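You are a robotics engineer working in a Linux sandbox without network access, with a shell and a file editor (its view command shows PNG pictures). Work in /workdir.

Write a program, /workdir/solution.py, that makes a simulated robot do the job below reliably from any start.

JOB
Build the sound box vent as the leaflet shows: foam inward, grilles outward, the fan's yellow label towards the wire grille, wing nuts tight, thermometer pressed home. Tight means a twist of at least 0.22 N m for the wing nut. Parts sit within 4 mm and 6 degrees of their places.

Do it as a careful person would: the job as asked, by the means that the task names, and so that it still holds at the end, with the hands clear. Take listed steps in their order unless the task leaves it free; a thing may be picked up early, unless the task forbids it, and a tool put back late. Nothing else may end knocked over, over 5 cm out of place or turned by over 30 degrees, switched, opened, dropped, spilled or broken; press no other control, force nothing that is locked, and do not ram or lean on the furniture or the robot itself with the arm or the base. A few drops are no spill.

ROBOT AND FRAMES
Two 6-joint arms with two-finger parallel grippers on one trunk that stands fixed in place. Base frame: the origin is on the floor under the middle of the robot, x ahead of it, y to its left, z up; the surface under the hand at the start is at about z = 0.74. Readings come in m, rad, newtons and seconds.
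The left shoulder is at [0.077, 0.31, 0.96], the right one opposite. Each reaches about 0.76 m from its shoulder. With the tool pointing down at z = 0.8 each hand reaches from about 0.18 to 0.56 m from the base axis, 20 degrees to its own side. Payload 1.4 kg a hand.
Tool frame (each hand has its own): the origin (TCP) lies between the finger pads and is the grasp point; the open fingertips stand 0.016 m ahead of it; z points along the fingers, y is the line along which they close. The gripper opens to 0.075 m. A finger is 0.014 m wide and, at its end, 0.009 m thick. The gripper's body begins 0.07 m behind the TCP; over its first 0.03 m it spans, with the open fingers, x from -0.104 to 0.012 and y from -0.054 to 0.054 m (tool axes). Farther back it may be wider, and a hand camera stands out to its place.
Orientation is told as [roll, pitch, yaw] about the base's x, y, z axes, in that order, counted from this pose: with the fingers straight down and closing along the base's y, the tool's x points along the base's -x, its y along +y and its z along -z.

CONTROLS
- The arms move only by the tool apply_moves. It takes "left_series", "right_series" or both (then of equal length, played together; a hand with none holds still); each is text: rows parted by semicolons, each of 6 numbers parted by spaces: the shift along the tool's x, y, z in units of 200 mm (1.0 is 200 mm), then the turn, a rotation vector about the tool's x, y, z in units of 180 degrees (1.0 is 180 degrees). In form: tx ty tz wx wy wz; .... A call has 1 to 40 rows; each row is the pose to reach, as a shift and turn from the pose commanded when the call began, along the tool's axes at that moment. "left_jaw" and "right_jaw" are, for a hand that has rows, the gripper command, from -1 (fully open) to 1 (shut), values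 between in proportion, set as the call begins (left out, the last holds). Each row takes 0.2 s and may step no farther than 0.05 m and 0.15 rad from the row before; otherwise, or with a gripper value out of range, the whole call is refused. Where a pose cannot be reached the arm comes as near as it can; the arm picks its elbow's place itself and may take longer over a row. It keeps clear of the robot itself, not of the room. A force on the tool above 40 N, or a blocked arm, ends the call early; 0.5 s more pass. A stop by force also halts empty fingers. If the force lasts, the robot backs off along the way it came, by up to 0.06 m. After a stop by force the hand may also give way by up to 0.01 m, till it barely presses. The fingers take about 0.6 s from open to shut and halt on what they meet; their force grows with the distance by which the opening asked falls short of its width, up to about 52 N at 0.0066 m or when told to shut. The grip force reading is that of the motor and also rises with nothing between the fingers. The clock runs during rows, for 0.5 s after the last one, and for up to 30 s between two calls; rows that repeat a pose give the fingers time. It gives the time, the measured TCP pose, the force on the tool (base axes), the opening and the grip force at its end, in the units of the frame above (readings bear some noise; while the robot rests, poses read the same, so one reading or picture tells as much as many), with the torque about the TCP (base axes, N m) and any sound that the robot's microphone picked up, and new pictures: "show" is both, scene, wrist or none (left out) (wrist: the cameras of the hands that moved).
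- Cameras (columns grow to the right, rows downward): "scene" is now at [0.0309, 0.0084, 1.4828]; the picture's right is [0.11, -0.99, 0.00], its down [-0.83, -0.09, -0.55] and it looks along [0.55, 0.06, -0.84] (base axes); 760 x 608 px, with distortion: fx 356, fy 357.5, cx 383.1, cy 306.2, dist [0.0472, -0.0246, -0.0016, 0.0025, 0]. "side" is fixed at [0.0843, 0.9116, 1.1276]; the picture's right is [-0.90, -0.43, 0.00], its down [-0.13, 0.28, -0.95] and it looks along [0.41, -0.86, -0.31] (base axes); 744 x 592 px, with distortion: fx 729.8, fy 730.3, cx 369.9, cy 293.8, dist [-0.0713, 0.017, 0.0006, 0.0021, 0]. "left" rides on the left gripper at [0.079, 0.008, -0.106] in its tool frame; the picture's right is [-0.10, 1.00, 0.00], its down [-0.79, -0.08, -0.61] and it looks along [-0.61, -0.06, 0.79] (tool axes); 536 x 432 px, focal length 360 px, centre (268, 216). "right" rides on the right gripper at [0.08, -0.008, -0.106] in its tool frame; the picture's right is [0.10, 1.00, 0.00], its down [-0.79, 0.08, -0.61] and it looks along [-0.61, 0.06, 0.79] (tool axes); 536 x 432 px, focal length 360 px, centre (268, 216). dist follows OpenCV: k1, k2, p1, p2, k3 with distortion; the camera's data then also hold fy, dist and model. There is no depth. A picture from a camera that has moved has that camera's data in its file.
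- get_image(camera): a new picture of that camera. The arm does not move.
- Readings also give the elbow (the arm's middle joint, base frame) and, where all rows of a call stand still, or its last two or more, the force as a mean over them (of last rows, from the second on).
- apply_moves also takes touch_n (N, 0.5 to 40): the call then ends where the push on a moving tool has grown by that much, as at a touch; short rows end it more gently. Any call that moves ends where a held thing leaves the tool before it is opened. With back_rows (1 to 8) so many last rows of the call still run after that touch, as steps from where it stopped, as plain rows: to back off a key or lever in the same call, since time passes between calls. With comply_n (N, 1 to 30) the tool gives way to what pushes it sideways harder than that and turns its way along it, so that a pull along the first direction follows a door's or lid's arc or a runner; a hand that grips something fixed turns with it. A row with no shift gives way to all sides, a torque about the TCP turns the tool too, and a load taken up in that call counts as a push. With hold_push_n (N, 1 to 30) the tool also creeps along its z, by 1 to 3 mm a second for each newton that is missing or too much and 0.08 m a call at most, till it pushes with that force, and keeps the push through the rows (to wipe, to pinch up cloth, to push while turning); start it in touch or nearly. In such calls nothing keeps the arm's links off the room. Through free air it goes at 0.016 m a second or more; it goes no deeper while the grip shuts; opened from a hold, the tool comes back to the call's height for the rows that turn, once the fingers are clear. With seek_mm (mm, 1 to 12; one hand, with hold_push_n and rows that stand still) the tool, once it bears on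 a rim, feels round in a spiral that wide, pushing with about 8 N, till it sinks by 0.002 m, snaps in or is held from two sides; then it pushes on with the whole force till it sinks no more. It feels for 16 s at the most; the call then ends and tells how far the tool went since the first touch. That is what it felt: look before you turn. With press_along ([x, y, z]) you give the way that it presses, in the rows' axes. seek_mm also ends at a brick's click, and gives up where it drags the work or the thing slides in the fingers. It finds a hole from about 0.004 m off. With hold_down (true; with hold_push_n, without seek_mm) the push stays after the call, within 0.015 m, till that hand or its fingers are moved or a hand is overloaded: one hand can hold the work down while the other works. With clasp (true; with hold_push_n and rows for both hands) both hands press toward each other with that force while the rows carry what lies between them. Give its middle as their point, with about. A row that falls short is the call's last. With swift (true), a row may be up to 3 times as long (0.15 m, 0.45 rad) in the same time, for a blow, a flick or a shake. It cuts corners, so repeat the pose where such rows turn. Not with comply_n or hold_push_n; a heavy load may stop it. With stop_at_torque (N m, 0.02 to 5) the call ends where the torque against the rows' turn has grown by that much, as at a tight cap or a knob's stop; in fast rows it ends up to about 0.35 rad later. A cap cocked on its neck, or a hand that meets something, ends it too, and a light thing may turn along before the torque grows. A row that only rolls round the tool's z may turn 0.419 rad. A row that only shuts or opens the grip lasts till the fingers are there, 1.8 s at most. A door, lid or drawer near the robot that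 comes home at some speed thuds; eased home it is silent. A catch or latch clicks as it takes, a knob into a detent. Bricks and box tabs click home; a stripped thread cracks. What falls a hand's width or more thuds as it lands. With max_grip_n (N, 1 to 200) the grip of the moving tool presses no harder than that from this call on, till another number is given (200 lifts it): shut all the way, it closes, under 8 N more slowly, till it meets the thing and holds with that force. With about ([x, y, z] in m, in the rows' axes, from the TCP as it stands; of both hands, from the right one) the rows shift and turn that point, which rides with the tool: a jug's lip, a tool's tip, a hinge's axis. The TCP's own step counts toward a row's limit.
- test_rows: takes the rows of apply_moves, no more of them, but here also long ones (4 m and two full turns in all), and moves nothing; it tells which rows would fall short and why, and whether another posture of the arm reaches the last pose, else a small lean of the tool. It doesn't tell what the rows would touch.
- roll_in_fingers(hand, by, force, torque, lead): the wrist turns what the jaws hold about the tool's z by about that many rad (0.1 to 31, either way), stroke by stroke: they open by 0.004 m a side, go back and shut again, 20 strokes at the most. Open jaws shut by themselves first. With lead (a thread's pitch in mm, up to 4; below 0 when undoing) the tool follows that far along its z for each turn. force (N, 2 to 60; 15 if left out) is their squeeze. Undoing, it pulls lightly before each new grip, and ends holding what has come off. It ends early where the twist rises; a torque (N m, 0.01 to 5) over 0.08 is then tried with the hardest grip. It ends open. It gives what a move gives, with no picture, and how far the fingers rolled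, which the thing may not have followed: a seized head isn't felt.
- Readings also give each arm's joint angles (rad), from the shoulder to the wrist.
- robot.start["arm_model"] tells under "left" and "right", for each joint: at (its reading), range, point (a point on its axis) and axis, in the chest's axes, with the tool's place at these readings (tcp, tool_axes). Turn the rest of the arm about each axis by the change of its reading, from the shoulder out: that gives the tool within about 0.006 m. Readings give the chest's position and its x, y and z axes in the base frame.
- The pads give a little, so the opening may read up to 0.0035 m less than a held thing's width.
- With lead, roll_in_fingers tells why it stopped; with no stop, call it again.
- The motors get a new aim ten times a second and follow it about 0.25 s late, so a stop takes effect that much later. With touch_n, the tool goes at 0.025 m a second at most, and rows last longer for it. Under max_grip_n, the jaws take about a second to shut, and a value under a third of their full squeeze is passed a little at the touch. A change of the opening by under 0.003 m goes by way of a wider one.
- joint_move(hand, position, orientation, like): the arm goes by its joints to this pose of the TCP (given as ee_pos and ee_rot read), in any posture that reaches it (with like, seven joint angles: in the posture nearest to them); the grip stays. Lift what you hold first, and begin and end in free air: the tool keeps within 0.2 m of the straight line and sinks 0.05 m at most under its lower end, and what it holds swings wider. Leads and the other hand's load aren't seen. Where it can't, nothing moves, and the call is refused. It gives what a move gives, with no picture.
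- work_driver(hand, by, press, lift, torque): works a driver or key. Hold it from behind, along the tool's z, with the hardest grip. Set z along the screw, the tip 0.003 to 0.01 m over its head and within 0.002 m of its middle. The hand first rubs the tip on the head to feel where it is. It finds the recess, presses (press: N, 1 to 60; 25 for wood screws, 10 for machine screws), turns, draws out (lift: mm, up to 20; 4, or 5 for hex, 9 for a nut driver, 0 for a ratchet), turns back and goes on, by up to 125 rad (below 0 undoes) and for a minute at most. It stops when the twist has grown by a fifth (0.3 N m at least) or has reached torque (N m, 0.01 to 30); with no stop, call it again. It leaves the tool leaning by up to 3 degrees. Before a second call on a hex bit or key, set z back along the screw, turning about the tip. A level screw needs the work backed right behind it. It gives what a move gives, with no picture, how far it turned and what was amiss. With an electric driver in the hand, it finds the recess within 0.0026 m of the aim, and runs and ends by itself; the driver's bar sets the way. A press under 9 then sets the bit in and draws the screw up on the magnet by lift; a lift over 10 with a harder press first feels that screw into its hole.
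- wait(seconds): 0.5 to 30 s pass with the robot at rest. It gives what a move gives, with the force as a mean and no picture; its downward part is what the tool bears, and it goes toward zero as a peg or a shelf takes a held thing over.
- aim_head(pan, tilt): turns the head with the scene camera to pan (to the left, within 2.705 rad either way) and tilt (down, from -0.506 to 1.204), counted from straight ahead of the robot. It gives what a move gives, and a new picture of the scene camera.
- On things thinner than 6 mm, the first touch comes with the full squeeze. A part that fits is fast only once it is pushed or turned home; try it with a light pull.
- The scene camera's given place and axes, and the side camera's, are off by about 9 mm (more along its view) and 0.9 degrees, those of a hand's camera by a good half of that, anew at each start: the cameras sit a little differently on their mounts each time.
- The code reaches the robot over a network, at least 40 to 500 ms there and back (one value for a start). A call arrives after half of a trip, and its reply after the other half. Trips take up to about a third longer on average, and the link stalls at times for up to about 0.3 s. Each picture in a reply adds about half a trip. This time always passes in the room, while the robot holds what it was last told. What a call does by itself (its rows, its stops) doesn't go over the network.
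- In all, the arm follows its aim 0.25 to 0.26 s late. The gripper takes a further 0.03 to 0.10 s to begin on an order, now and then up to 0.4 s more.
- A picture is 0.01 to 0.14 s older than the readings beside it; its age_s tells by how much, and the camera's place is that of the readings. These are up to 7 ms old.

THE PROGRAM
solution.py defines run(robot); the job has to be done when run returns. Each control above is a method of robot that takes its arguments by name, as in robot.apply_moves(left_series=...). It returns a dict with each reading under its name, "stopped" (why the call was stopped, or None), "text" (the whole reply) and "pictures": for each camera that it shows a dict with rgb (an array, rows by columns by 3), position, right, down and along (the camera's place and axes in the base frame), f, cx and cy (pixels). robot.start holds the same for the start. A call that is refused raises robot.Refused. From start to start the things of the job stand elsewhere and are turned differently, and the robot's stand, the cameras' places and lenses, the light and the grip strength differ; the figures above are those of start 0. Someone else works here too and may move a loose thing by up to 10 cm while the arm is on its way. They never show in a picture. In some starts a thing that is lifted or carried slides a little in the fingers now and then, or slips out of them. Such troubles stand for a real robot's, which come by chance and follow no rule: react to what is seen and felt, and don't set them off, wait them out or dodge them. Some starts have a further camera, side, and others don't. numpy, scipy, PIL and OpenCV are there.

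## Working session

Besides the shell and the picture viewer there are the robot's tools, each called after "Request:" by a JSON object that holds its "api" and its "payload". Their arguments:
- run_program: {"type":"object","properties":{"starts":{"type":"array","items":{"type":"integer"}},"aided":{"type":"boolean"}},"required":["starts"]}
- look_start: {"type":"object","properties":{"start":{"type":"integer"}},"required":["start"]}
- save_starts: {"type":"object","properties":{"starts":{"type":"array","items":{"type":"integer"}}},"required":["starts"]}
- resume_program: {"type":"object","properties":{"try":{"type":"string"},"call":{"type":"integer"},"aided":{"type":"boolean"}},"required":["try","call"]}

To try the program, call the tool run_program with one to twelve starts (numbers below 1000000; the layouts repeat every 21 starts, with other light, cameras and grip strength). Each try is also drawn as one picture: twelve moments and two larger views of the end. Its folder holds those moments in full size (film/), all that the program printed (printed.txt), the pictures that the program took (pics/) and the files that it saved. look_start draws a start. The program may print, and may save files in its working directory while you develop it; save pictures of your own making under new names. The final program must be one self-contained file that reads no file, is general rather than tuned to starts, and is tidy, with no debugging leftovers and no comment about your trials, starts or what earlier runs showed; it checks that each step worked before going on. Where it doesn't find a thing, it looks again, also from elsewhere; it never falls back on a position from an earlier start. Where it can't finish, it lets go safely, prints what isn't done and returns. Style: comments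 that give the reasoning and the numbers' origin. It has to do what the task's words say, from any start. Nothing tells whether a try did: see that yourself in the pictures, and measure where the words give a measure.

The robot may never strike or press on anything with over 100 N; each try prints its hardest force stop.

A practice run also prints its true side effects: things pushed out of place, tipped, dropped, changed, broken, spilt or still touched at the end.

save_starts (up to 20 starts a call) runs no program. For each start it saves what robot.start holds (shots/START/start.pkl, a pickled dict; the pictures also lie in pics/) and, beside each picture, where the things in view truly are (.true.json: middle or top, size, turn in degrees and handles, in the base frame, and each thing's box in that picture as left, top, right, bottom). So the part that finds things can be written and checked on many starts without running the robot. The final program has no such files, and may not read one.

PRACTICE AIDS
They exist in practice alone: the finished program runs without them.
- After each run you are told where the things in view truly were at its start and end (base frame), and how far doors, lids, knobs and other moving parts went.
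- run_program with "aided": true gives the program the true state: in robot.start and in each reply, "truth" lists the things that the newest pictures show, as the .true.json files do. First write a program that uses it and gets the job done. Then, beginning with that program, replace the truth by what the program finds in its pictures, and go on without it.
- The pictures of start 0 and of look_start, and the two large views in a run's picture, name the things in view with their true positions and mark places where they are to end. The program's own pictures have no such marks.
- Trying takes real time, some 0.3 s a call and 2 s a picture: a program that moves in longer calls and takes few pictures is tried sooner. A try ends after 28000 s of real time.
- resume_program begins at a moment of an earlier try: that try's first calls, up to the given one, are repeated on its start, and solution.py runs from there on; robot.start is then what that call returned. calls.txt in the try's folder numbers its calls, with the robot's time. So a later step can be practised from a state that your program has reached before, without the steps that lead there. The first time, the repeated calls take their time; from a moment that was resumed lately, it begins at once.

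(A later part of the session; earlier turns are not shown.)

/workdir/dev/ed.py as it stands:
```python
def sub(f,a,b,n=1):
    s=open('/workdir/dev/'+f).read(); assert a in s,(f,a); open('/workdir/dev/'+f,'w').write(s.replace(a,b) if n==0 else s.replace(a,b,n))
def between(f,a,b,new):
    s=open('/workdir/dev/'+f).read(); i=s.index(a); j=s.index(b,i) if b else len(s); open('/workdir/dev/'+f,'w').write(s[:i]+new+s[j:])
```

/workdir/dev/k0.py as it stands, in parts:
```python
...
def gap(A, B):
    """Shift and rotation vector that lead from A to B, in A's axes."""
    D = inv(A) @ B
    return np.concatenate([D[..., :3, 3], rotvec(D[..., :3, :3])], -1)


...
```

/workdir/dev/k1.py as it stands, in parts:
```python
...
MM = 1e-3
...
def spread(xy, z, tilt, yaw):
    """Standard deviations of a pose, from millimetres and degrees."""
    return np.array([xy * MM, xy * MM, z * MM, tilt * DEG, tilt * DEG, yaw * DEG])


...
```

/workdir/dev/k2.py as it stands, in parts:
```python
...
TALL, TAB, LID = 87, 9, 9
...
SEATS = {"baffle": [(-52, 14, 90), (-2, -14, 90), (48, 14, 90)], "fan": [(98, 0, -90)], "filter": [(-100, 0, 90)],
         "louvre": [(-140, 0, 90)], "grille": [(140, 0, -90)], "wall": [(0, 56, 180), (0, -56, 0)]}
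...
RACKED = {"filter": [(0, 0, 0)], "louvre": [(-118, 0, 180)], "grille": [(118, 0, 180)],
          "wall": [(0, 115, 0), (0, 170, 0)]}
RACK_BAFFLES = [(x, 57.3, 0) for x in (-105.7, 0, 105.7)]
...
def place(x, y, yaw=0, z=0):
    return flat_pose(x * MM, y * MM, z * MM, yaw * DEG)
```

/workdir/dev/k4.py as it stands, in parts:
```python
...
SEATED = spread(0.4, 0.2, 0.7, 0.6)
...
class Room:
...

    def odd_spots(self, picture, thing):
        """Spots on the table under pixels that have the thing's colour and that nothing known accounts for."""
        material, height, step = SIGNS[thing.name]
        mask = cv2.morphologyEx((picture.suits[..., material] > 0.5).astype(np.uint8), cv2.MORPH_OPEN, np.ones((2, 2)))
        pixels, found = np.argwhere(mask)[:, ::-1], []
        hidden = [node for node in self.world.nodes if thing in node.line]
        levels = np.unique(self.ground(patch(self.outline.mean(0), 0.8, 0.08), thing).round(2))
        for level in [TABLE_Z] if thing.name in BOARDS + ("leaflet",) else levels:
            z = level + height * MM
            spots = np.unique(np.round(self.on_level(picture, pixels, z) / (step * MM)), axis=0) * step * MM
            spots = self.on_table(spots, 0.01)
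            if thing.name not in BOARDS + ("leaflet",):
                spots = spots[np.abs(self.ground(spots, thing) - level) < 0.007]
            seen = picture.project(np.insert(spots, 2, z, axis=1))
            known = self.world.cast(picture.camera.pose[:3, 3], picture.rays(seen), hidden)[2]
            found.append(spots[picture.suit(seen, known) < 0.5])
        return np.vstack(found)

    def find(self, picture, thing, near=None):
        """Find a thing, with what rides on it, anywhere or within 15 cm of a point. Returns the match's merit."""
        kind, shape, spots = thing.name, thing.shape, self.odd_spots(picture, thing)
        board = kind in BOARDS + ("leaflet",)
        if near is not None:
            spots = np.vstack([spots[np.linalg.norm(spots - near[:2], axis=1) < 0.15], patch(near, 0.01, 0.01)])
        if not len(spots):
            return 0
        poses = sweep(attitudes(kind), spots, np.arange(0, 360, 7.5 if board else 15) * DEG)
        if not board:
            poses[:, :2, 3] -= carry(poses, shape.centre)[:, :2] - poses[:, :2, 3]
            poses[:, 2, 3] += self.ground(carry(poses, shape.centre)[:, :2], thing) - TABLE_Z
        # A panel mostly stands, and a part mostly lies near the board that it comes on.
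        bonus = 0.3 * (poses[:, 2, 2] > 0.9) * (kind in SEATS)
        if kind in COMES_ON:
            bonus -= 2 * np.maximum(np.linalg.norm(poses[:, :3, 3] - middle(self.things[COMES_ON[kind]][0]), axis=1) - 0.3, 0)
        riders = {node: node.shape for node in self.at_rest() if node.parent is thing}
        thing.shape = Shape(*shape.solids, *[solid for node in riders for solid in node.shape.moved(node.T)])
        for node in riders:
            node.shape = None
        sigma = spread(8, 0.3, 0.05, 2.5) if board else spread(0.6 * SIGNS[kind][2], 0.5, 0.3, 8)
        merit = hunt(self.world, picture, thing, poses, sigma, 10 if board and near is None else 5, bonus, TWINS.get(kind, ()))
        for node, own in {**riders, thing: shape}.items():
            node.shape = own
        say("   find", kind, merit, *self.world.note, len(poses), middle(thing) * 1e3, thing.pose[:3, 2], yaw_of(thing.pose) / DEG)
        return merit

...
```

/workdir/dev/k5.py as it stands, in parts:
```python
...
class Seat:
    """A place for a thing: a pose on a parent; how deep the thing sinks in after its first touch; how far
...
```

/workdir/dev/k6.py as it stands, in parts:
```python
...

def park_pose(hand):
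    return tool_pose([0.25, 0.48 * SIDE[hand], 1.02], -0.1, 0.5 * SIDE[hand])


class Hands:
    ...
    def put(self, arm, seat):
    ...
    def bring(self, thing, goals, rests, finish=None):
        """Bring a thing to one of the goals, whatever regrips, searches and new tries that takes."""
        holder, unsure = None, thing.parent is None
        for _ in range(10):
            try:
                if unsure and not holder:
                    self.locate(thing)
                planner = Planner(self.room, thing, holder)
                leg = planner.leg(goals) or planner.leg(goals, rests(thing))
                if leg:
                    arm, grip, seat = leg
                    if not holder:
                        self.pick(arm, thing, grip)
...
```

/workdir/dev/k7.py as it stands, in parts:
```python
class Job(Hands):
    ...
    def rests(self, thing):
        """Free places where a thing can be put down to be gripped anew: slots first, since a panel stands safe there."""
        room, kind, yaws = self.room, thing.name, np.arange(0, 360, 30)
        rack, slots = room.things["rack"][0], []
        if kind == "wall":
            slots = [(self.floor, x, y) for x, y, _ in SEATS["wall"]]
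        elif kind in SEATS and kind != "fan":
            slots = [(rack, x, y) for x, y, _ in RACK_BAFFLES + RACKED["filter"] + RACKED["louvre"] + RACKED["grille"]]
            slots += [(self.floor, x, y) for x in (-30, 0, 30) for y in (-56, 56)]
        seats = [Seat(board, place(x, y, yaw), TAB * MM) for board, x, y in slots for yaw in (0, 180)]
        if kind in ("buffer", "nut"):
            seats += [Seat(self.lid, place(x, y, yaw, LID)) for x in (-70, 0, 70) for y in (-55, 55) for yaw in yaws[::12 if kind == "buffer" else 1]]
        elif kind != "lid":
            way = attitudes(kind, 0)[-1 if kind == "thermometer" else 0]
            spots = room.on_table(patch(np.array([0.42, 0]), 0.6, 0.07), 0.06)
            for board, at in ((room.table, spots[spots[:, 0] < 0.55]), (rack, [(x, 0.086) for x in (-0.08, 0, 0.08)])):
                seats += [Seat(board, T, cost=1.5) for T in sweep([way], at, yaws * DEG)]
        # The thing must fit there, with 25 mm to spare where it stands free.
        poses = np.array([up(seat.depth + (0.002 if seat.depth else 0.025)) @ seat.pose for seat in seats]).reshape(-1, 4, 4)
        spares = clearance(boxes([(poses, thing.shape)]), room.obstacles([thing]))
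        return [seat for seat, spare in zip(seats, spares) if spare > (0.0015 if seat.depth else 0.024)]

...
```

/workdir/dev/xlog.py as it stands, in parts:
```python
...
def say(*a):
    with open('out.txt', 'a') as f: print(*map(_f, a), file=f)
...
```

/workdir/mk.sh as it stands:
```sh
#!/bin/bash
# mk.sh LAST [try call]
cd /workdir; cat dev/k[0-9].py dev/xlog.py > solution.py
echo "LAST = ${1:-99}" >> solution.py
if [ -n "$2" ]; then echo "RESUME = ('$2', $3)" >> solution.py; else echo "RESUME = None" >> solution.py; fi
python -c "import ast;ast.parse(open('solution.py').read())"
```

```bash
cd /workdir; cut -c1-220 runs/015_start42/out.txt | head -120; cat tmp/mock_all.txt
```

```text
== step 0  call 0 cpu 1.05
   find rack 1.85 (0.30 47991.01 21851.39) (1.85 0.71 0.60 1.07 0.53 0.43 1.09 0.59 0.83 0.27) 1920 [451.3 291.6 749.0] [0.0 -0.0 1.0] 0.89
   find leaflet 2.55 (0.86 18871.78 21601.18) (2.55 0.62 0.15 0.31 0.13 0.21 0.11 0.50 0.15 1.47) 7776 [785.1 15.9 875.1] [0.4 0.0 0.9] 1.12
   find tray 2.42 (0.57 22553.59 10806.53) (0.45 0.47 0.35 0.41 0.49 0.55 2.42 0.42 1.14 1.34 1.34 1.77 1.20) 47712 [520.5 -330.7 758.4] [0.0 -0.0 1.0] 3.63
   find floor 3.70 (0.89 29545.06 12971.42) (3.69 3.08 0.79 0.83 0.58 1.78 0.32 1.63 3.70 0.55 3.08) 39408 [367.5 -20.3 806.7] [0.0 -0.0 1.0] -93.01
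   find lid 3.49 (0.81 17966.86 7764.92) (3.49 3.42 1.17 2.26 2.30 3.46 0.84 1.00 2.22 3.31 3.39) 25296 [602.7 -10.7 754.2] [0.0 -0.0 1.0] 92.37
   find fan 2.43 (0.79 1194.75 1248.62) (2.73 1.19 2.71 1.98 2.01 1.98) 10152 [612.0 -372.9 816.8] [-0.0 0.0 1.0] -147.81
   find baffle 1.95 (0.51 2031.97 1329.06) (2.19 2.23 2.25 2.19 2.10) 8784 [411.8 506.7 788.0] [0.0 -0.0 1.0] 112.69
   find baffle 1.50 (0.50 798.21 594.49) (1.74 1.80 -0.16 1.76 1.71) 6096 [700.6 301.5 788.0] [-0.0 0.0 1.0] 4.22
   find baffle 0.71 (0.41 310.66 1044.91) (-0.58 -0.12 1.01 0.95 -0.02) 5280 [344.6 257.0 805.9] [-0.0 -0.0 1.0] 1.74
== step 1  call 4 cpu 16.29
   glance right 0.37 0.85 [-14.3 -9.9 -2.4] [2.9 0.8 1.4]
      @6
   glance right 0.48 0.74 [8.8 6.9 0.9] [-0.1 0.5 0.3]
      @8
   glance left 0.24 0.83 [-5.1 -6.4 8.5] [3.2 -3.1 0.5]
      @11
   glance left 0.29 0.80 [-4.1 0.9 -4.1] [-0.5 -0.5 -0.4]
      @13
== step 2  call 13 cpu 20.29
== step 3 (baffle 2) call 13 cpu 20.32
   glance left 0.29 0.73 [-2.8 0.8 -2.0] [0.5 0.2 -0.1]
      @15
   find baffle 0.75 (0.30 7463.77 9591.32) (1.05 1.00 0.44 0.39 1.04) 3312 [343.3 266.1 805.3] [0.0 0.0 1.0] 178.87
   glance left 0.31 0.69 [-1.0 2.6 -1.0] [-0.3 0.0 0.2]
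      @17
   find baffle 1.26 (0.37 3995.00 3441.71) (1.05 0.95 1.26 0.97 1.14) 3744 [344.3 247.4 768.8] [-0.0 -1.0 0.0] -1.67
   find baffle 0.70 (0.41 273.82 1029.85) (-0.32 0.12 0.20 -0.08 1.00) 4704 [340.6 260.0 806.3] [-0.0 -0.0 1.0] -178.70
   glance left 0.37 0.66 [-0.7 1.4 -2.6] [-0.2 0.0 -0.3]
      @21
   find baffle 0.50 (0.28 4659.36 8556.16) (0.59 0.80 0.47 0.50 0.37) 6192 [342.7 269.0 806.0] [0.0 0.0 1.0] 164.93
   glance left 0.33 0.68 [-0.5 -0.2 0.4] [0.1 -0.1 -0.1]
      @23
   find baffle 0.61 (0.30 5835.07 9543.96) (0.77 0.66 0.84 0.70 0.91) 5088 [344.7 261.7 806.1] [0.0 0.0 1.0] 5.51
   find baffle 0.70 (0.42 271.63 1030.11) (-0.43 -0.02 0.11 1.00 0.07) 4704 [340.0 259.8 806.3] [-0.0 -0.0 1.0] -178.66
   glance left 0.31 0.67 [-0.7 1.3 -1.9] [-0.1 0.1 -0.1]
      @27
   find baffle 0.54 (0.21 8526.05 9635.09) (0.84 0.59 0.58 0.60 0.49) 6768 [344.5 272.5 806.2] [-0.0 0.0 1.0] -178.39
  TROUBLE the baffle cannot be found 27
   glance left 0.29 0.71 [-0.7 -1.2 -0.1] [0.2 -0.0 -0.4]
      @30
   find baffle 0.66 (0.29 7043.29 10066.23) (0.89 0.24 0.51 0.94 0.96) 3456 [339.7 268.4 805.7] [-0.0 0.0 1.0] 175.58
   glance left 0.28 0.73 [-0.8 -0.8 0.1] [0.0 -0.0 0.1]
      @32
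   find baffle 0.83 (0.38 3937.15 6801.36) (1.11 1.08 1.04 1.13 1.08) 3072 [340.9 265.8 805.3] [-0.0 0.0 1.0] 178.93
   find baffle 0.65 (0.40 257.26 1029.28) (0.02 -0.19 0.08 0.95 -0.06) 4896 [340.0 260.0 806.3] [-0.0 -0.0 1.0] -178.77
   glance left 0.37 0.74 [-0.5 -0.3 -1.0] [0.1 0.1 -0.2]
      @36
   find baffle 0.79 (0.28 5564.76 6787.86) (1.09 1.06 0.56 0.92 0.66) 3600 [341.6 267.6 805.8] [0.0 0.0 1.0] 177.61
   glance left 0.34 0.73 [-1.0 0.3 -0.5] [0.1 -0.1 -0.1]
      @38
   find baffle 0.83 (0.36 6104.75 8835.83) (1.08 1.13 -0.76 1.10 1.01) 3600 [342.0 265.4 805.2] [0.0 0.0 1.0] -0.0606
   find baffle 0.68 (0.42 233.75 1028.36) (-0.03 -0.25 0.98 0.13 -0.06) 4944 [340.2 260.0 806.3] [-0.0 -0.0 1.0] -178.72
   glance left 0.37 0.74 [-1.4 -0.3 -0.7] [0.1 0.0 -0.1]
      @42
   find baffle 1.02 (0.40 4904.49 6841.47) (1.32 1.22 0.08 1.29 -0.28) 2160 [342.1 264.5 805.4] [0.0 0.0 1.0] -179.81
  TROUBLE the baffle cannot be found 42
   glance left 0.30 0.72 [-1.0 -0.7 0.2] [0.1 0.3 0.3]
      @44
   find baffle 0.77 (0.31 7367.43 9705.04) (1.07 1.04 1.03 0.45 0.32) 3408 [342.2 266.0 805.4] [0.0 0.0 1.0] 179.09
   glance left 0.28 0.74 [-0.9 -1.9 -0.0] [0.0 -0.2 0.1]
      @46
   find baffle 0.62 (0.33 3238.38 6355.58) (0.90 0.92 -0.60 -0.39 -0.59) 3744 [340.7 265.7 805.5] [-0.0 0.0 1.0] 179.10
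   find baffle -0.16 (0.13 303.52 1173.39) (0.08 0.14 0.12 -0.43 0.02) 5232 [425.3 590.2 788.0] [0.0 -0.0 1.0] 144.10
   glance left 0.40 0.73 [0.4 -0.6 -2.3] [0.2 0.2 -0.1]
      @50
   find baffle -0.61 (0.09116 -795.72 5460.54) (-0.33 -0.39 -0.49 -0.46 -0.58) 768 [428.4 604.9 788.0] [0.0 -0.0 1.0] 36.36
   glance left 0.44 0.75 [1.1 -1.8 0.3] [0.0 0.0 0.0]
      @52
   find baffle -0.54 (0.07954 -307.97 2684.13) (-0.83 -0.59 -0.72 -0.28 -0.24) 960 [531.5 605.2 788.0] [-0.0 0.0 1.0] 26.43
   find baffle 0.69 (0.41 260.31 1028.99) (-0.01 -0.35 0.11 0.99 -0.07) 5040 [340.2 259.9 806.3] [-0.0 -0.0 1.0] -178.90
   glance left 0.35 0.73 [0.2 0.3 -0.5] [0.2 0.3 -0.2]
      @56
   find baffle 0.73 (0.30 7707.42 10328.39) (1.03 0.89 -0.18 0.83 0.19) 4992 [343.0 265.7 805.3] [0.0 0.0 1.0] 179.72
  TROUBLE the baffle cannot be found 56
   glance left 0.27 0.74 [-1.4 -0.7 0.2] [-0.1 0.0 0.3]
      @59
   find baffle 0.69 (0.31 6639.10 10033.12) (0.98 0.36 0.99 0.98 0.37) 3216 [340.9 267.3 805.9] [-0.0 0.0 1.0] -5.38
   glance left 0.36 0.74 [-1.8 1.5 -1.1] [0.1 -0.2 0.1]
      @61
   find baffle 1.04 (0.39 5003.85 6463.82) (0.71 1.32 -0.16 1.34 0.36) 3600 [343.9 266.2 805.5] [0.0 0.0 1.0] 1.17
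   find baffle 0.65 (0.41 250.98 1028.57) (-0.11 -0.32 0.08 0.95 -0.08) 4944 [340.4 260.0 806.3] [-0.0 -0.0 1.0] -178.86
   glance left 0.36 0.67 [-0.7 -0.0 2.0] [0.0 -0.2 -0.2]
      @65
   find baffle 0.78 (0.37 4847.76 8645.32) (1.04 1.08 0.14 0 -0.08) 2928 [344.2 264.0 805.7] [0.0 0.0 1.0] 2.09
   glance left 0.34 0.73 [-0.8 0.8 -2.1] [-0.0 0.3 0.4]
      @67
   find baffle 1.08 (0.38 6045.42 5532.36) (0.83 0.90 1.03 0.80 1.08) 4560 [344.3 264.3 768.8] [0.1 -1.0 -0.0] 8.16
   find baffle 0.68 (0.42 252.82 1027.52) (0.07 -0.63 0.11 0.98 0) 4656 [340.0 259.9 806.3] [-0.0 -0.0 1.0] -178.68
   glance left 0.41 0.67 [0.2 0.0 -0.7] [-0.0 0.1 -0.2]
      @71
   find baffle 0.78 (0.35 4627.66 8008.78) (1.08 0.92 1.01 0.78 0.73) 5616 [343.6 261.4 806.3] [0.0 -0.0 1.0] 3.57
  TROUBLE the baffle cannot be found 71
   glance left 0.25 0.67 [0.2 -0.3 -0.4] [-0.0 -0.1 -0.0]
      @74
   find baffle 0.66 (0.24 7508.69 8415.56) (0.87 0.82 0.92 0.85 0.96) 4560 [339.8 269.8 806.1] [0.0 0.0 1.0] -6.03
   glance left 0.36 0.62 [-1.7 -0.6 0.3] [-0.1 0.1 0.3]
      @76
   find baffle 0.66 (0.27 3943.57 4978.80) (0.96 0.69 0.83 0.78 0.88) 4272 [339.9 270.9 805.9] [0.0 0.0 1.0] 176.23
   find baffle 0.67 (0.41 249.41 1028.34) (-0.10 -0.30 0.14 0.03 0.97) 5040 [340.1 259.9 806.3] [-0.0 -0.0 1.0] -178.86
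   glance left 0.40 0.69 [0.4 1.1 -1.4] [-0.2 0.2 -0.1]
      @80
   find baffle 0.58 (0.26 5330.34 7532.83) (0.77 0.82 0.51 0.81 0.88) 6720 [345.3 270.1 806.1] [-0.0 -0.0 1.0] 12.84
   glance left 0.30 0.69 [0.0 -0.6 0.4] [0.0 -0.0 -0.1]
      @82
   find baffle 0.59 (0.27 7906.19 10943.79) (0.83 0.87 0.87 0.81 0.89) 4800 [344.4 266.3 806.1] [0.0 -0.0 1.0] -163.73
   find baffle 0.64 (0.41 220.51 1028.90) (0.07 -0.61 0.09 0.02 0.94) 5088 [340.5 259.8 806.3] [-0.0 -0.0 1.0] -179.02
   glance left 0.38 0.70 [0.0 0.4 -1.2] [-0.1 0.2 -0.1]
      @86
   find baffle 0.76 (0.31 5540.35 7439.71) (0.90 1.06 0.94 0.88 0.89) 5904 [344.9 267.3 806.1] [0.0 0.0 1.0] 11.94
  TROUBLE the baffle cannot be found 86
   glance left 0.38 0.69 [0.3 0.4 -0.2] [0.0 -0.1 0.0]
      @89
   find baffle 0.89 (0.31 8302.37 9062.70) (1.08 1.17 1.19 0.94 0.62) 6768 [342.8 271.7 806.0] [0.0 -0.0 1.0] -179.30
   glance left 0.33 0.70 [-2.1 0.8 0.1] [-0.1 0.1 0.3]
      @91
   find baffle 0.85 (0.29 5294.84 5951.33) (1.10 1.15 -0.13 0.97 0.98) 4128 [345.4 269.7 805.7] [-0.0 0.0 1.0] 3.44
   find baffle 0.67 (0.41 256.76 1028.33) (0.09 -0.13 0.12 0.97 0.04) 4800 [340.3 259.7 806.3] [-0.0 -0.0 1.0] -178.87
   glance left 0.30 0.68 [-0.6 0.3 0.2] [0.4 -0.0 -0.2]
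      @95
   why baffle [0.7  0.31 0.75] [[10, 0], [0, 0]]
   why baffle [ 0.36 -0.01  0.76] [[53, 43], [55, 46]]
   why baffle [ 0.36 -0.01  0.76] [[53, 43], [55, 46]]
0 bafL bafL fanR filL louL louR griL walL walL walL lidR bufR bufR bufR bufR bufL nutR nutR nutR nutL nutR nutL theR theR [(4, 'no way for the baffle'), (12, 'the lid cannot be drawn nearer')] calls 332 rows 3766 cpu 32
1 floL bafL bafL bafL fanL fanL filL louL louL griL walL walL walL lidL lidL bufR bufR bufR bufR bufL nutR nutR nutR nutL nutR nutL theR theL [] calls 376 rows 4161 cpu 21
   why baffle [0.65 0.12 0.75] [[14, 0], [4, 0]]
   why baffle [ 0.37 -0.1   0.76] [[43, 35], [83, 52]]
   why baffle [ 0.37 -0.1   0.76] [[43, 35], [83, 52]]
2 bafR bafL fanR filL louL louR griL griR walL walL walR lidR bufR bufR bufR bufR nutR nutR nutR nutR nutL theR theR [(4, 'no way for the baffle')] calls 331 rows 3719 cpu 17
3 bafL bafL bafL fanR filL louL louL griL walL walL lidL bufR bufR bufL bufR bufL nutR nutR nutR nutL nutR nutL theR theR [] calls 340 rows 3715 cpu 16
   why fan [ 0.59 -0.2   0.79] [[0, 0], [19, 19]]
   why fan [0.37 0.01 0.76] [[31, 13], [29, 13]]
  TROUBLE no free way 364
  TROUBLE no free way 364
  TROUBLE no free way 364
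  TROUBLE no free way 364
  TROUBLE no free way 364
  TROUBLE no free way 364
  TROUBLE no free way 364
  TROUBLE no free way 364
  TROUBLE no free way 364
4 floL bafL bafL bafL filL louL louL griL walL walL walL lidL lidL bufR bufR bufR bufL bufR bufL nutR nutR nutL nutR nutL nutR theR theL [(6, 'no way for the fan'), (21, 'the thermometer could not be put in its place')] calls 364 rows 4029 cpu 27
   why thermometer [ 0.66 -0.36  0.76] [[0, 0], [80, 0]]
   why thermometer [ 0.55 -0.06  0.75] [[26, 3], [56, 13]]
   why thermometer [ 0.55 -0.06  0.75] [[26, 3], [56, 13]]
5 floR bafL bafL bafL fanR filL louL louR griL walL walL walL lidL bufR bufR bufR bufR bufL nutR nutR nutR nutL nutR nutL [(12, 'the lid cannot be drawn nearer'), (21, 'no way for the thermometer')] calls 335 rows 3850 cpu 21
   why buffer [ 0.42 -0.35  0.78] [[0, 0], [118, 104]]
   why buffer [0.44 0.17 0.85] [[105, 102], [4, 4]]
   why nut [ 0.48 -0.3   0.78] [[0, 0], [7, 7]]
   why nut [0.3  0.17 0.87] [[5, 5], [0, 0]]
   why nut [0.3  0.17 0.87] [[0, 0], [0, 0]]
   why nut [ 0.48 -0.35  0.78] [[0, 0], [7, 7]]
   why nut [0.3  0.17 0.87] [[5, 5], [0, 0]]
   why nut [0.3  0.17 0.87] [[0, 0], [0, 0]]
   why thermometer [ 0.66 -0.21  0.75] [[0, 0], [31, 0]]
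   why thermometer [ 0.7  -0.03  0.75] [[7, 0], [12, 0]]
   why thermometer [ 0.7  -0.03  0.75] [[7, 0], [12, 0]]
6 floL bafL bafL bafL fanR fanR filL louL louL griL walL walL walL bufR bufR bufR nutR nutR [(12, 'the lid cannot be drawn nearer'), (16, 'no way for the buffer'), (19, 'no way for the nut'), (20, 'no way for the nut'), (21, 'no way for the thermometer')] calls 248 rows 2635 cpu 20
   why baffle [0.79 0.24 0.75] [[0, 0], [0, 0]]
   why baffle [ 0.38 -0.08  0.76] [[45, 39], [77, 52]]
   why baffle [ 0.38 -0.08  0.76] [[45, 39], [77, 52]]
7 floR bafL bafL fanR filL louL louR griL walL walL walL lidR bufR bufR bufR bufR bufL nutR nutR nutR nutR nutL theR [(3, 'no way for the baffle'), (12, 'the lid cannot be drawn nearer')] calls 321 rows 3645 cpu 16
   why baffle [0.78 0.19 0.75] [[8, 0], [0, 0]]
   why baffle [ 0.38 -0.08  0.76] [[42, 36], [80, 55]]
   why baffle [ 0.38 -0.08  0.76] [[42, 36], [80, 55]]
   why thermometer [ 0.71 -0.39  0.76] [[0, 0], [32, 0]]
   why thermometer [ 0.37 -0.11  0.86] [[54, 22], [114, 64]]
   why thermometer [ 0.37 -0.11  0.86] [[54, 22], [114, 64]]
8 floR bafL bafL fanR filL louL louR griL walL walL walL lidR lidR bufR bufR bufR bufR bufL nutR nutR nutR nutR nutL [(3, 'no way for the baffle'), (21, 'no way for the thermometer')] calls 324 rows 3642 cpu 23
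   why baffle [0.64 0.27 0.75] [[2, 0], [0, 0]]
   why baffle [ 0.36 -0.09  0.76] [[72, 66], [86, 55]]
   why baffle [ 0.36 -0.09  0.76] [[72, 66], [86, 55]]
  TROUBLE no free way 285
  TROUBLE no free way 285
  TROUBLE no free way 285
  TROUBLE no free way 285
  TROUBLE no free way 285
  TROUBLE no free way 285
  TROUBLE no free way 285
  TROUBLE no free way 285
  TROUBLE no free way 285
9 bafL bafL fanR filL louL griL griR walL walL walR bufR bufR bufR bufR nutR nutR nutR nutR nutL theR theL [(4, 'no way for the baffle'), (12, 'the lid cannot be drawn nearer'), (21, 'the thermometer could not be put in its place')] calls 285 rows 3133 cpu 18
   why baffle [0.78 0.35 0.75] [[1, 0], [0, 0]]
   why baffle [0.38 0.06 0.76] [[72, 58], [47, 40]]
   why baffle [0.38 0.06 0.76] [[72, 58], [47, 40]]
10 floL bafL bafL fanR filL louL louL griL walL walL lidL lidL bufR bufR bufR bufL bufR bufL nutR nutR nutR nutL nutR nutL theR theR [(3, 'no way for the baffle')] calls 359 rows 3887 cpu 19
   why fan [ 0.37 -0.26  0.79] [[0, 0], [33, 33]]
   why fan [ 0.37 -0.04  0.76] [[28, 13], [32, 13]]
   why buffer [ 0.38 -0.28  0.78] [[0, 0], [123, 4]]
   why buffer [0.3  0.2  0.85] [[127, 114], [23, 18]]
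   why buffer [0.44 0.2  0.85] [[104, 94], [2, 2]]
   why thermometer [ 0.67 -0.28  0.75] [[0, 0], [26, 0]]
   why thermometer [ 0.37 -0.01  0.86] [[94, 51], [96, 57]]
   why thermometer [ 0.37 -0.01  0.86] [[94, 51], [96, 57]]
11 floL bafL bafL bafL filL louL louL griL walL walL walL lidL lidL bufR bufR bufR nutR nutR nutR nutL nutR nutL [(6, 'no way for the fan'), (15, 'no way for the buffer'), (21, 'no way for the thermometer')] calls 305 rows 3323 cpu 23
   why fan [ 0.4  -0.27  0.75] [[0, 0], [0, 0]]
   why fan [ 0.37 -0.13  0.76] [[25, 9], [34, 13]]
   why nut [ 0.57 -0.42  0.78] [[0, 0], [4, 4]]
   why nut [0.44 0.11 0.87] [[2, 2], [0, 0]]
   why nut [0.44 0.11 0.87] [[0, 0], [0, 0]]
   why thermometer [ 0.77 -0.29  0.76] [[0, 0], [10, 0]]
   why thermometer [ 0.69 -0.07  0.75] [[4, 0], [16, 2]]
   why thermometer [ 0.69 -0.07  0.75] [[4, 0], [16, 2]]
12 floR bafL bafL bafL filL louL louR griL walL walL walL bufR bufR bufR bufR nutR nutR nutR [(6, 'no way for the fan'), (12, 'the lid cannot be drawn nearer'), (20, 'no way for the nut'), (21, 'no way for the thermometer')] calls 257 rows 2852 cpu 18
13 bafL bafL bafL fanR filL louL louR griL griR walL walL walL lidR bufR bufR bufR bufR nutR nutR nutR nutR nutL theR theL [] calls 345 rows 3823 cpu 24
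   why thermometer [ 0.63 -0.39  0.75] [[0, 0], [31, 0]]
   why thermometer [ 0.35 -0.16  0.86] [[50, 18], [115, 68]]
   why thermometer [ 0.35 -0.16  0.86] [[50, 18], [115, 68]]
14 bafL bafL bafL fanR filL louL louR griL griR walL walL walL lidR lidR bufR bufR bufR bufR nutR nutR nutR nutR nutL [(21, 'no way for the thermometer')] calls 326 rows 3647 cpu 29
15 bafL bafL bafL fanR filL louL louR griL walL walL walL lidL bufR bufR bufR bufR bufL nutR nutR nutR nutL nutR nutL theR theR [(12, 'the lid cannot be drawn nearer')] calls 350 rows 4012 cpu 23
16 floL bafL bafL bafL fanR filL louL louL griL walL walL walL lidL lidL bufR bufR bufR bufR bufL nutR nutR nutR nutL nutR nutL theR theL [] calls 364 rows 3980 cpu 30
   why fan [ 0.49 -0.4   0.79] [[0, 0], [27, 27]]
   why fan [ 0.37 -0.1   0.76] [[22, 11], [34, 13]]
17 bafL bafL bafL filL louL louR griL walL walL walL lidL lidL bufR bufR bufR bufR bufL nutR nutR nutR nutL nutR nutL theR theL [(6, 'no way for the fan')] calls 349 rows 3977 cpu 26
   why fan [ 0.62 -0.33  0.79] [[0, 0], [0, 0]]
   why fan [ 0.37 -0.19  0.76] [[20, 0], [35, 13]]
  TROUBLE no view 342
  TROUBLE no view 342
  TROUBLE no view 342
  TROUBLE no view 342
  TROUBLE no view 342
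  TROUBLE no view 342
  TROUBLE no view 342
  TROUBLE no view 342
  TROUBLE no view 342
  TROUBLE no view 342
18 floR bafL bafL bafL filL louL louR griL griR walL walL walR lidR lidR bufR bufR bufR bufR bufL nutR nutR nutR nutR nutL [(6, 'no way for the fan'), (21, 'the thermometer could not be put in its place')] calls 342 rows 3938 cpu 19
   why baffle [0.78 0.34 0.75] [[6, 0], [0, 0]]
   why baffle [0.36 0.14 0.76] [[91, 65], [48, 42]]
   why baffle [0.36 0.14 0.76] [[91, 65], [48, 42]]
   why fan [ 0.6  -0.21  0.79] [[0, 0], [17, 17]]
   why fan [0.37 0.19 0.76] [[35, 16], [20, 2]]
19 floL bafL bafL filL louL griL griL walL walL walL lidL lidL bufR bufR bufR bufR bufL nutR nutR nutR nutL nutR nutL theR theL [(3, 'no way for the baffle'), (6, 'no way for the fan')] calls 346 rows 3807 cpu 22
   why fan [ 0.64 -0.37  0.79] [[0, 0], [0, 0]]
   why fan [ 0.37 -0.19  0.76] [[21, 1], [35, 13]]
  TROUBLE no view 324
  TROUBLE no view 324
  TROUBLE no view 324
  TROUBLE no view 324
  TROUBLE no view 324
  TROUBLE no view 324
  TROUBLE no view 324
  TROUBLE no view 324
  TROUBLE no view 324
  TROUBLE no view 324
20 floR bafL bafL bafL filL louL louR griL griR walL walL walR lidR lidR bufR bufR bufR bufR nutR nutR nutR nutR nutL [(6, 'no way for the fan'), (21, 'the thermometer could not be put in its place')] calls 324 rows 3672 cpu 21
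```

```bash
cd /workdir; python - <<'E'
exec(open('/workdir/dev/ed.py').read())
sub('/workdir/dev/k4.py','''    def odd_spots(self''','''    def slots(self, kind):
        """The slots, as (board, pose on it), in which a panel of this kind can stand."""
        rack, floor = self.things["rack"][0], self.things["floor"][0]
        if kind == "wall":
            found = [(rack, at) for at in RACKED[kind]] + [(floor, at) for at in SEATS[kind]]
        elif kind == "fan":
            found = [(floor, at) for at in SEATS[kind]]
        else:
            found = [(rack, at) for at in RACK_BAFFLES + RACKED["filter"] + RACKED["louvre"] + RACKED["grille"]]
            found += [(floor, at) for at in SEATS[kind] + [(x, y, 0) for x in (-30, 0, 30) for _, y, _ in SEATS["wall"]]]
        return [(board, place(x, y, yaw + a)) for board, (x, y, yaw) in found for a in (0, 180)]

    def odd_spots(self''')
sub('/workdir/dev/k4.py','''        # A panel mostly stands, and a part mostly lies near the board that it comes on.
        bonus = 0.3 * (poses[:, 2, 2] > 0.9) * (kind in SEATS)
''','''        # A panel mostly stands, best of all in a slot, and a part mostly lies near the board that it comes on.
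        bonus, slots = 0.3 * (poses[:, 2, 2] > 0.9) * (kind in SEATS), self.slots(kind) if kind in SEATS else []
        for holder, T in slots:
            if near is None or np.linalg.norm((holder.pose @ T)[:2, 3] - near[:2]) < 0.15:
                poses, bonus = np.vstack([poses, [holder.pose @ T]]), np.append(bonus, 0.5)
''')
sub('/workdir/dev/k4.py','''        say("   find", kind''','''        for holder, T in slots:
            if (np.abs(gap(holder.pose @ T, thing.pose)) < spread(6, 3, 5, 8)).all():
                thing.put(holder, T, SEATED)
        say("   find", kind, bool(thing.parent)''')
between('/workdir/dev/k7.py','''        rack, slots = room.things["rack"][0], []''','''        if kind in ("buffer", "nut"):''','''        rack = room.things["rack"][0]
        seats = [Seat(board, T, TAB * MM) for board, T in room.slots(kind)] if kind in SEATS else []
''')
E
cat dev/ed.py; grep -n "seats = \[Seat" -A3 dev/k7.py | head; ./mk.sh 17
```

```text
def sub(f,a,b,n=1):
    s=open('/workdir/dev/'+f).read(); assert a in s,(f,a); open('/workdir/dev/'+f,'w').write(s.replace(a,b) if n==0 else s.replace(a,b,n))
def between(f,a,b,new):
    s=open('/workdir/dev/'+f).read(); i=s.index(a); j=s.index(b,i) if b else len(s); open('/workdir/dev/'+f,'w').write(s[:i]+new+s[j:])
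37:        seats = [Seat(board, place(x, y, yaw), TAB * MM) for board, x, y in slots for yaw in (0, 180)]
38-        if kind in ("buffer", "nut"):
39-            seats += [Seat(self.lid, place(x, y, yaw, LID)) for x in (-70, 0, 70) for y in (-55, 55) for yaw in yaws[::12 if kind == "buffer" else 1]]
40-        elif kind != "lid":Traceback (most recent call last):
  File "<stdin>", line 2, in <module>
  File "<string>", line 2, in sub
FileNotFoundError: [Errno 2] No such file or directory: '/workdir/dev//workdir/dev/k4.py'
```

```bash
cd /workdir; python - <<'E'
exec(open('/workdir/dev/ed.py').read())
sub('k4.py','''    def odd_spots(self''','''    def slots(self, kind):
        """The slots, as (board, pose on it), in which a panel of this kind can stand."""
        rack, floor = self.things["rack"][0], self.things["floor"][0]
        if kind == "wall":
            found = [(rack, at) for at in RACKED[kind]] + [(floor, at) for at in SEATS[kind]]
        elif kind == "fan":
            found = [(floor, at) for at in SEATS[kind]]
        else:
            found = [(rack, at) for at in RACK_BAFFLES + RACKED["filter"] + RACKED["louvre"] + RACKED["grille"]]
            found += [(floor, at) for at in SEATS[kind] + [(x, y, 0) for x in (-30, 0, 30) for _, y, _ in SEATS["wall"]]]
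        return [(board, place(x, y, yaw + a)) for board, (x, y, yaw) in found for a in (0, 180)]

    def odd_spots(self''')
sub('k4.py','''        # A panel mostly stands, and a part mostly lies near the board that it comes on.
        bonus = 0.3 * (poses[:, 2, 2] > 0.9) * (kind in SEATS)
''','''        # A panel mostly stands, best of all in a slot, and a part mostly lies near the board that it comes on.
        bonus, slots = 0.3 * (poses[:, 2, 2] > 0.9) * (kind in SEATS), self.slots(kind) if kind in SEATS else []
        for holder, T in slots:
            if near is None or np.linalg.norm((holder.pose @ T)[:2, 3] - near[:2]) < 0.15:
                poses, bonus = np.vstack([poses, [holder.pose @ T]]), np.append(bonus, 0.5)
''')
sub('k4.py','''        say("   find", kind''','''        for holder, T in slots:
            if (np.abs(gap(holder.pose @ T, thing.pose)) < spread(6, 3, 5, 8)).all():
                thing.put(holder, T, SEATED)
        say("   find", kind, bool(thing.parent)''')
between('k7.py','''        rack, slots = room.things["rack"][0], []''','''        if kind in ("buffer", "nut"):''','''        rack = room.things["rack"][0]
        seats = [Seat(board, T, TAB * MM) for board, T in room.slots(kind)] if kind in SEATS else []
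''')
E
sed -i 's/for _ in range(10):\n            try/X/' dev/k6.py; python - <<'E'
exec(open('/workdir/dev/ed.py').read())
sub('k6.py','for _ in range(10):\n            try','for _ in range(TRIES):\n            try')
sub('k6.py','def park_pose','TRIES = 5\n\n\ndef park_pose')
E
./mk.sh 17
```

```text
(no output)
```

Request:
{"api": "run_program", "payload": {"starts": [24,34], "aided": true}}

```text
start 24: the program ran to its end; ended at 1260 s after 598 calls; force stops 0; side effects: none; picture: runs/016_start24/film.png
truly, at the start (base frame, m): vent floor middle [0.385, 0.1, 0.807], turned -90.0 degrees; side wall middle [0.479, 0.474, 0.797], turned 0.0 degrees; side wall middle [0.479, 0.419, 0.797], turned 0.0 degrees; foam baffle middle [0.374, 0.359, 0.797], turned 0.0 degrees; foam baffle middle [0.479, 0.359, 0.797], turned 0.0 degrees; foam baffle middle [0.371, 0.603, 0.788], turned 18.0 degrees; louvre panel middle [0.361, 0.301, 0.797], turned 0.0 degrees; wire grille panel middle [0.597, 0.3, 0.797], turned 0.0 degrees; blue dust filter middle [0.479, 0.302, 0.797], turned 0.0 degrees; cooling fan middle [0.439, -0.204, 0.818], turned -77.0 degrees; vent lid middle [0.59, 0.1, 0.755], turned -90.0 degrees; rubber buffer middle [0.321, -0.121, 0.782], turned -90.0 degrees; rubber buffer middle [0.321, -0.176, 0.782], turned -90.0 degrees; rubber buffer middle [0.32, -0.231, 0.782], turned -90.0 degrees; rubber buffer middle [0.32, -0.286, 0.782], turned -90.0 degrees; wing nut middle [0.381, -0.121, 0.787], turned 0.0 degrees
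truly, at the end (base frame, m): vent floor middle [0.371, 0.094, 0.807], turned -91.0 degrees; side wall middle [0.533, 0.41, 0.768], turned -88.0 degrees; side wall middle [0.425, 0.093, 0.795], turned 89.0 degrees; foam baffle middle [0.357, 0.096, 0.795], turned -1.0 degrees; foam baffle middle [0.384, 0.046, 0.795], turned -1.0 degrees; foam baffle middle [0.386, 0.146, 0.795], turned -1.0 degrees; louvre panel middle [0.373, 0.236, 0.795], turned 179.0 degrees; wire grille panel middle [0.368, -0.047, 0.795], turned 0.0 degrees; blue dust filter middle [0.373, 0.194, 0.795], turned -1.0 degrees; cooling fan middle [0.369, -0.004, 0.786], turned -1.0 degrees; vent lid middle [0.371, 0.095, 0.858], turned -92.0 degrees; rubber buffer middle [0.296, -0.043, 0.856], turned 180.0 degrees; rubber buffer middle [0.441, -0.045, 0.856], turned 180.0 degrees; rubber buffer middle [0.301, 0.234, 0.856], turned 25.0 degrees; rubber buffer middle [0.446, 0.23, 0.856], turned -2.0 degrees; wing nut middle [0.382, -0.121, 0.787], turned 0.0 degrees

start 34: the program ran to its end; ended at 1426 s after 547 calls; force stops 0; side effects: sv outlet is still touched; picture: runs/016_start34/film.png
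truly, at the start (base frame, m): vent floor middle [0.374, -0.063, 0.807], turned -83.0 degrees; side wall middle [0.448, 0.345, 0.797], turned 0.0 degrees; side wall middle [0.448, 0.29, 0.797], turned 0.0 degrees; foam baffle middle [0.343, 0.229, 0.797], turned 0.0 degrees; foam baffle middle [0.448, 0.23, 0.797], turned 0.0 degrees; foam baffle middle [0.373, 0.434, 0.788], turned -8.0 degrees; louvre panel middle [0.331, 0.171, 0.797], turned 0.0 degrees; wire grille panel middle [0.567, 0.173, 0.797], turned 0.0 degrees; blue dust filter middle [0.449, 0.173, 0.797], turned 0.0 degrees; cooling fan middle [0.548, -0.375, 0.818], turned -6.0 degrees; vent lid middle [0.587, -0.055, 0.755], turned -92.0 degrees; rubber buffer middle [0.408, -0.318, 0.782], turned -96.0 degrees; rubber buffer middle [0.403, -0.373, 0.782], turned -96.0 degrees; rubber buffer middle [0.397, -0.428, 0.782], turned -96.0 degrees; rubber buffer middle [0.392, -0.482, 0.782], turned -96.0 degrees; wing nut middle [0.468, -0.324, 0.787], turned -6.0 degrees
truly, at the end (base frame, m): vent floor middle [0.376, -0.065, 0.807], turned -83.0 degrees; side wall middle [0.448, 0.345, 0.797], turned 0.0 degrees; side wall middle [0.448, 0.29, 0.797], turned 0.0 degrees; foam baffle middle [0.362, -0.064, 0.795], turned 7.0 degrees; foam baffle middle [0.383, -0.011, 0.795], turned 7.0 degrees; foam baffle middle [0.513, 0.379, 0.77], turned 90.0 degrees; louvre panel middle [0.358, 0.076, 0.795], turned -173.0 degrees; wire grille panel middle [0.328, -0.102, 0.855], turned -82.0 degrees; blue dust filter middle [0.364, 0.034, 0.795], turned 7.0 degrees; cooling fan middle [0.388, -0.162, 0.786], turned 7.0 degrees; vent lid middle [0.587, -0.055, 0.755], turned -92.0 degrees; rubber buffer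 middle [0.408, -0.318, 0.782], turned -96.0 degrees; rubber buffer middle [0.403, -0.373, 0.782], turned -96.0 degrees; rubber buffer middle [0.397, -0.428, 0.782], turned -96.0 degrees; rubber buffer middle [0.392, -0.482, 0.782], turned -96.0 degrees; wing nut middle [0.468, -0.324, 0.787], turned -6.0 degrees
```

```bash
cd /workdir; cat > dev/brief.sh <<'E'
#!/bin/bash
grep -E "^==|TROUBLE|plan|!!|lies|Error|width|sought|meeting" runs/$1*/out.txt | cut -c1-${2:-170}
E
chmod +x dev/brief.sh; dev/brief.sh 016_start24 150 | grep -v "width\|!!.*click" | head -90
```

```text
== step 0  call 0 cpu 0.85
== step 1  call 4 cpu 16.20
== step 2  call 13 cpu 22.02
  plan drag [390.2 103.1] 0.008 4 ([370.0 103.1] [370.0 93.1])
  plan floor ((left [0.0 -74.0 9.0] [0.0 0.0 -1.0] 1)) 17.36 6
== step 3 (baffle 2) call 26 cpu 23.93
  plan baffle ((left [0.0 0.0 75.0] [-0.1 -0.0 -1.0] 2)) 2.41 2
   sought [2.0 1.3 7.6] [1.3 1.6 0.8] [0.2 0.3 3.4]
   !! 55 stopped stopped in row 2 (left hand): it sank and bears again, or is held from two sides; the commanded pose is now the measured one
   sought [-0.8 1.7 -4.2] [-1.2 0.4 -0.5] [0.0 0.3 0.8]
   lies [-0.9 0.2 -3.0] [-0.2 0.5 0.0]
== step 4 (baffle 1) call 60 cpu 29.71
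  plan baffle ((left [0.0 0.0 75.0] [0.0 0.0 -1.0] 1)) 2.51 2
   lies [1.0 -0.1 -3.2] [0.2 -0.5 0.2]
== step 5 (baffle 0) call 82 cpu 35.33
  plan baffle ((left [0.0 0.0 75.0] [0.0 0.0 -1.0] 2)) 2.51 2
   lies [-0.6 0.1 -2.5] [-0.1 0.3 0.0]
== step 6 (fan 0) call 107 cpu 42.49
  plan fan ((right [0.0 0.0 58.8] [-0.1 -0.0 -1.0] 1)) 3.06 2
   lies [0.4 0.7 -2.5] [0.5 -0.2 -0.1]
== step 7 (filter 0) call 133 cpu 49.70
  plan filter ((left [0.0 0.0 75.0] [0.1 0.0 -1.0] 1)) 2.47 2
   lies [-0.3 0.4 -1.5] [0.0 0.1 -0.2]
== step 8 (louvre 0) call 156 cpu 57.39
  plan louvre ((left [0.0 1.5 75.0] [0.1 0.0 -1.0] 16) (left [-20.0 1.5 75.0] [0.3 0.0 -1.0] 1)) 6.11 14
   lies [-1.5 -0.7 -0.9] [-0.3 1.3 -0.5]
  plan louvre ((left [-20.0 1.5 75.0] [0.3 0.0 -1.0] 1)) 2.89 2
   !! 201 stopped stopped in row 2 (left hand): it sank and bears again, or is held from two sides; the commanded pose is now the measured one
   sought [5.1 1.2 -1.9] [0.4 -3.1 -0.3] [-1.6 0.4 2.7]
   lies [-0.4 0.3 -0.7] [-0.1 -0.2 -0.4]
== step 9 (grille 0) call 206 cpu 73.84
  plan grille ((left [0.0 1.5 75.0] [-0.4 -0.0 -0.9] 1)) 2.82 2
   lies [0.4 0.0 -1.1] [-0.0 0.2 0.3]
== step 10 (0) call 229 cpu 82.59
  plan wall ((left [36.0 2.2 75.0] [0.1 0.0 -1.0] 1)) 2.89 2
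   sought [1.9 -2.5 12.4] [1.5 1.3 1.0] [-0.3 0.8 2.0]
   sought [1.1 -0.2 10.5] [2.0 0.7 1.1] [-1.2 1.3 1.5]
   sought [2.7 -0.4 8.6] [2.3 -1.9 0.5] [0.1 -0.1 2.7]
  TROUBLE the wall does not go home 278
  plan wall ((left [36.2 2.3 74.5] [0.2 0.0 -1.0] 1)) 2.32 2
   sought [2.1 1.0 10.6] [-0.8 -0.7 0.2] [0.2 1.4 1.9]
   lies [-0.4 -0.1 -0.5] [0.1 0.4 0.1]
== step 11 (1) call 309 cpu 96.06
  plan wall ((left [0.0 2.2 75.0] [0.1 0.0 -1.0] 47) (left [0.0 2.2 75.0] [-0.3 -0.0 -1.0] 1)) 6.59 11
   lies [3.5 -2.2 0.3] [0.1 -0.8 0.0]
  plan wall ((left [24.0 2.2 75.0] [0.0 0.0 -1.0] 35) (left [0.0 2.2 75.0] [-0.3 -0.0 -1.0] 1)) 6.98 12
   lies [3.2 5.7 0.1] [-0.2 -0.3 0.2]
  plan wall ((left [0.0 2.2 75.0] [-0.3 -0.0 -1.0] 1)) 2.65 2
   sought [0.1 -1.2 6.8] [-0.4 1.0 1.0] [-0.5 1.5 2.5]
   lies [0.3 -0.2 -1.4] [0.2 -0.8 -0.0]
== step 12  call 398 cpu 138.55
  plan drag [601.5 101.7] 0.008 3 ([570.0 101.7] [580.0 101.7])
  plan lid ((left [-3.0 -1.1 26.6] [0.0 0.2 -1.0] 1)) 27.04 3
  plan lid ((left [-3.0 0.0 28.0] [0.4 0.0 -0.9] 1)) 3.13 2
  TROUBLE no way to bring the lid 417
  plan lid ((left [-3.0 0.0 28.0] [0.4 0.0 -0.9] 1)) 3.06 2
   lies [0.1 0.2 -0.6] [-0.0 -0.2 -0.2]
== step 13 (0) call 445 cpu 154.68
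  plan buffer ((right [0.0 -2.3 18.8] [0.0 0.3 -1.0] 3)) 4.84 9
   lies [0.5 0.4 -0.7] [-0.0 0.0 0.0]
== step 14 (1) call 469 cpu 162.09
  plan buffer ((right [1.8 1.0 17.1] [0.0 0.0 -1.0] 3)) 4.39 7
   !! 486 stopped stopped in row 2 (right hand): it sank and bears again, or is held from two sides; the commanded pose is now the measured one
   sought [0.9 1.1 -1.8] [0.8 2.5 -0.7] [-0.2 -1.7 3.0]
   !! 497 stopped stopped in row 2 (right hand): it sank and bears again, or is held from two sides; the commanded pose is now the measured one
   sought [0.9 1.5 -1.7] [-0.8 1.8 -0.9] [-0.2 -0.4 4.5]
   lies [0.3 0.9 -0.4] [-0.0 -0.1 0.0]
== step 15 (2) call 502 cpu 167.11
  plan buffer ((left [-8.3 1.5 18.8] [0.6 -0.1 -0.8] 1)) 5.99 5
  TROUBLE the fingers did not get the buffer 512
  plan buffer ((left [5.7 -3.3 19.1] [-0.5 0.3 -0.8] 1)) 5.67 5
   sought [2.0 3.4 22.3] [1.6 0.4 -1.3] [-0.7 -0.2 2.6]
   !! 547 stopped stopped in row 2 (left hand): it sank and bears again, or is held from two sides; the commanded pose is now the measured one
   sought [-1.8 2.0 -0.1] [-1.3 -0.7 -1.3] [-0.4 -1.6 4.4]
   lies [-0.7 0.9 0.2] [0.1 -0.1 -0.0]
== step 16 (3) call 552 cpu 176.09
  plan buffer ((right [-0.0 -0.1 18.1] [0.0 0.1 -1.0] 6) (left [-0.1 -0.1 18.1] [0.1 0.1 -1.0] 1)) 9.55 13
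   lies [-0.5 0.7 -0.1] [0.0 -0.0 0.1]
  plan buffer ((left [0.1 -0.0 18.1] [-0.1 0.0 -1.0] 1)) 4.65 2
   sought [-0.4 1.1 -1.3] [2.5 0.9 0.8] [-0.3 0.1 1.0]
   lies [-0.5 0.2 -0.7] [-0.1 0.1 0.0]
== end call 598
```

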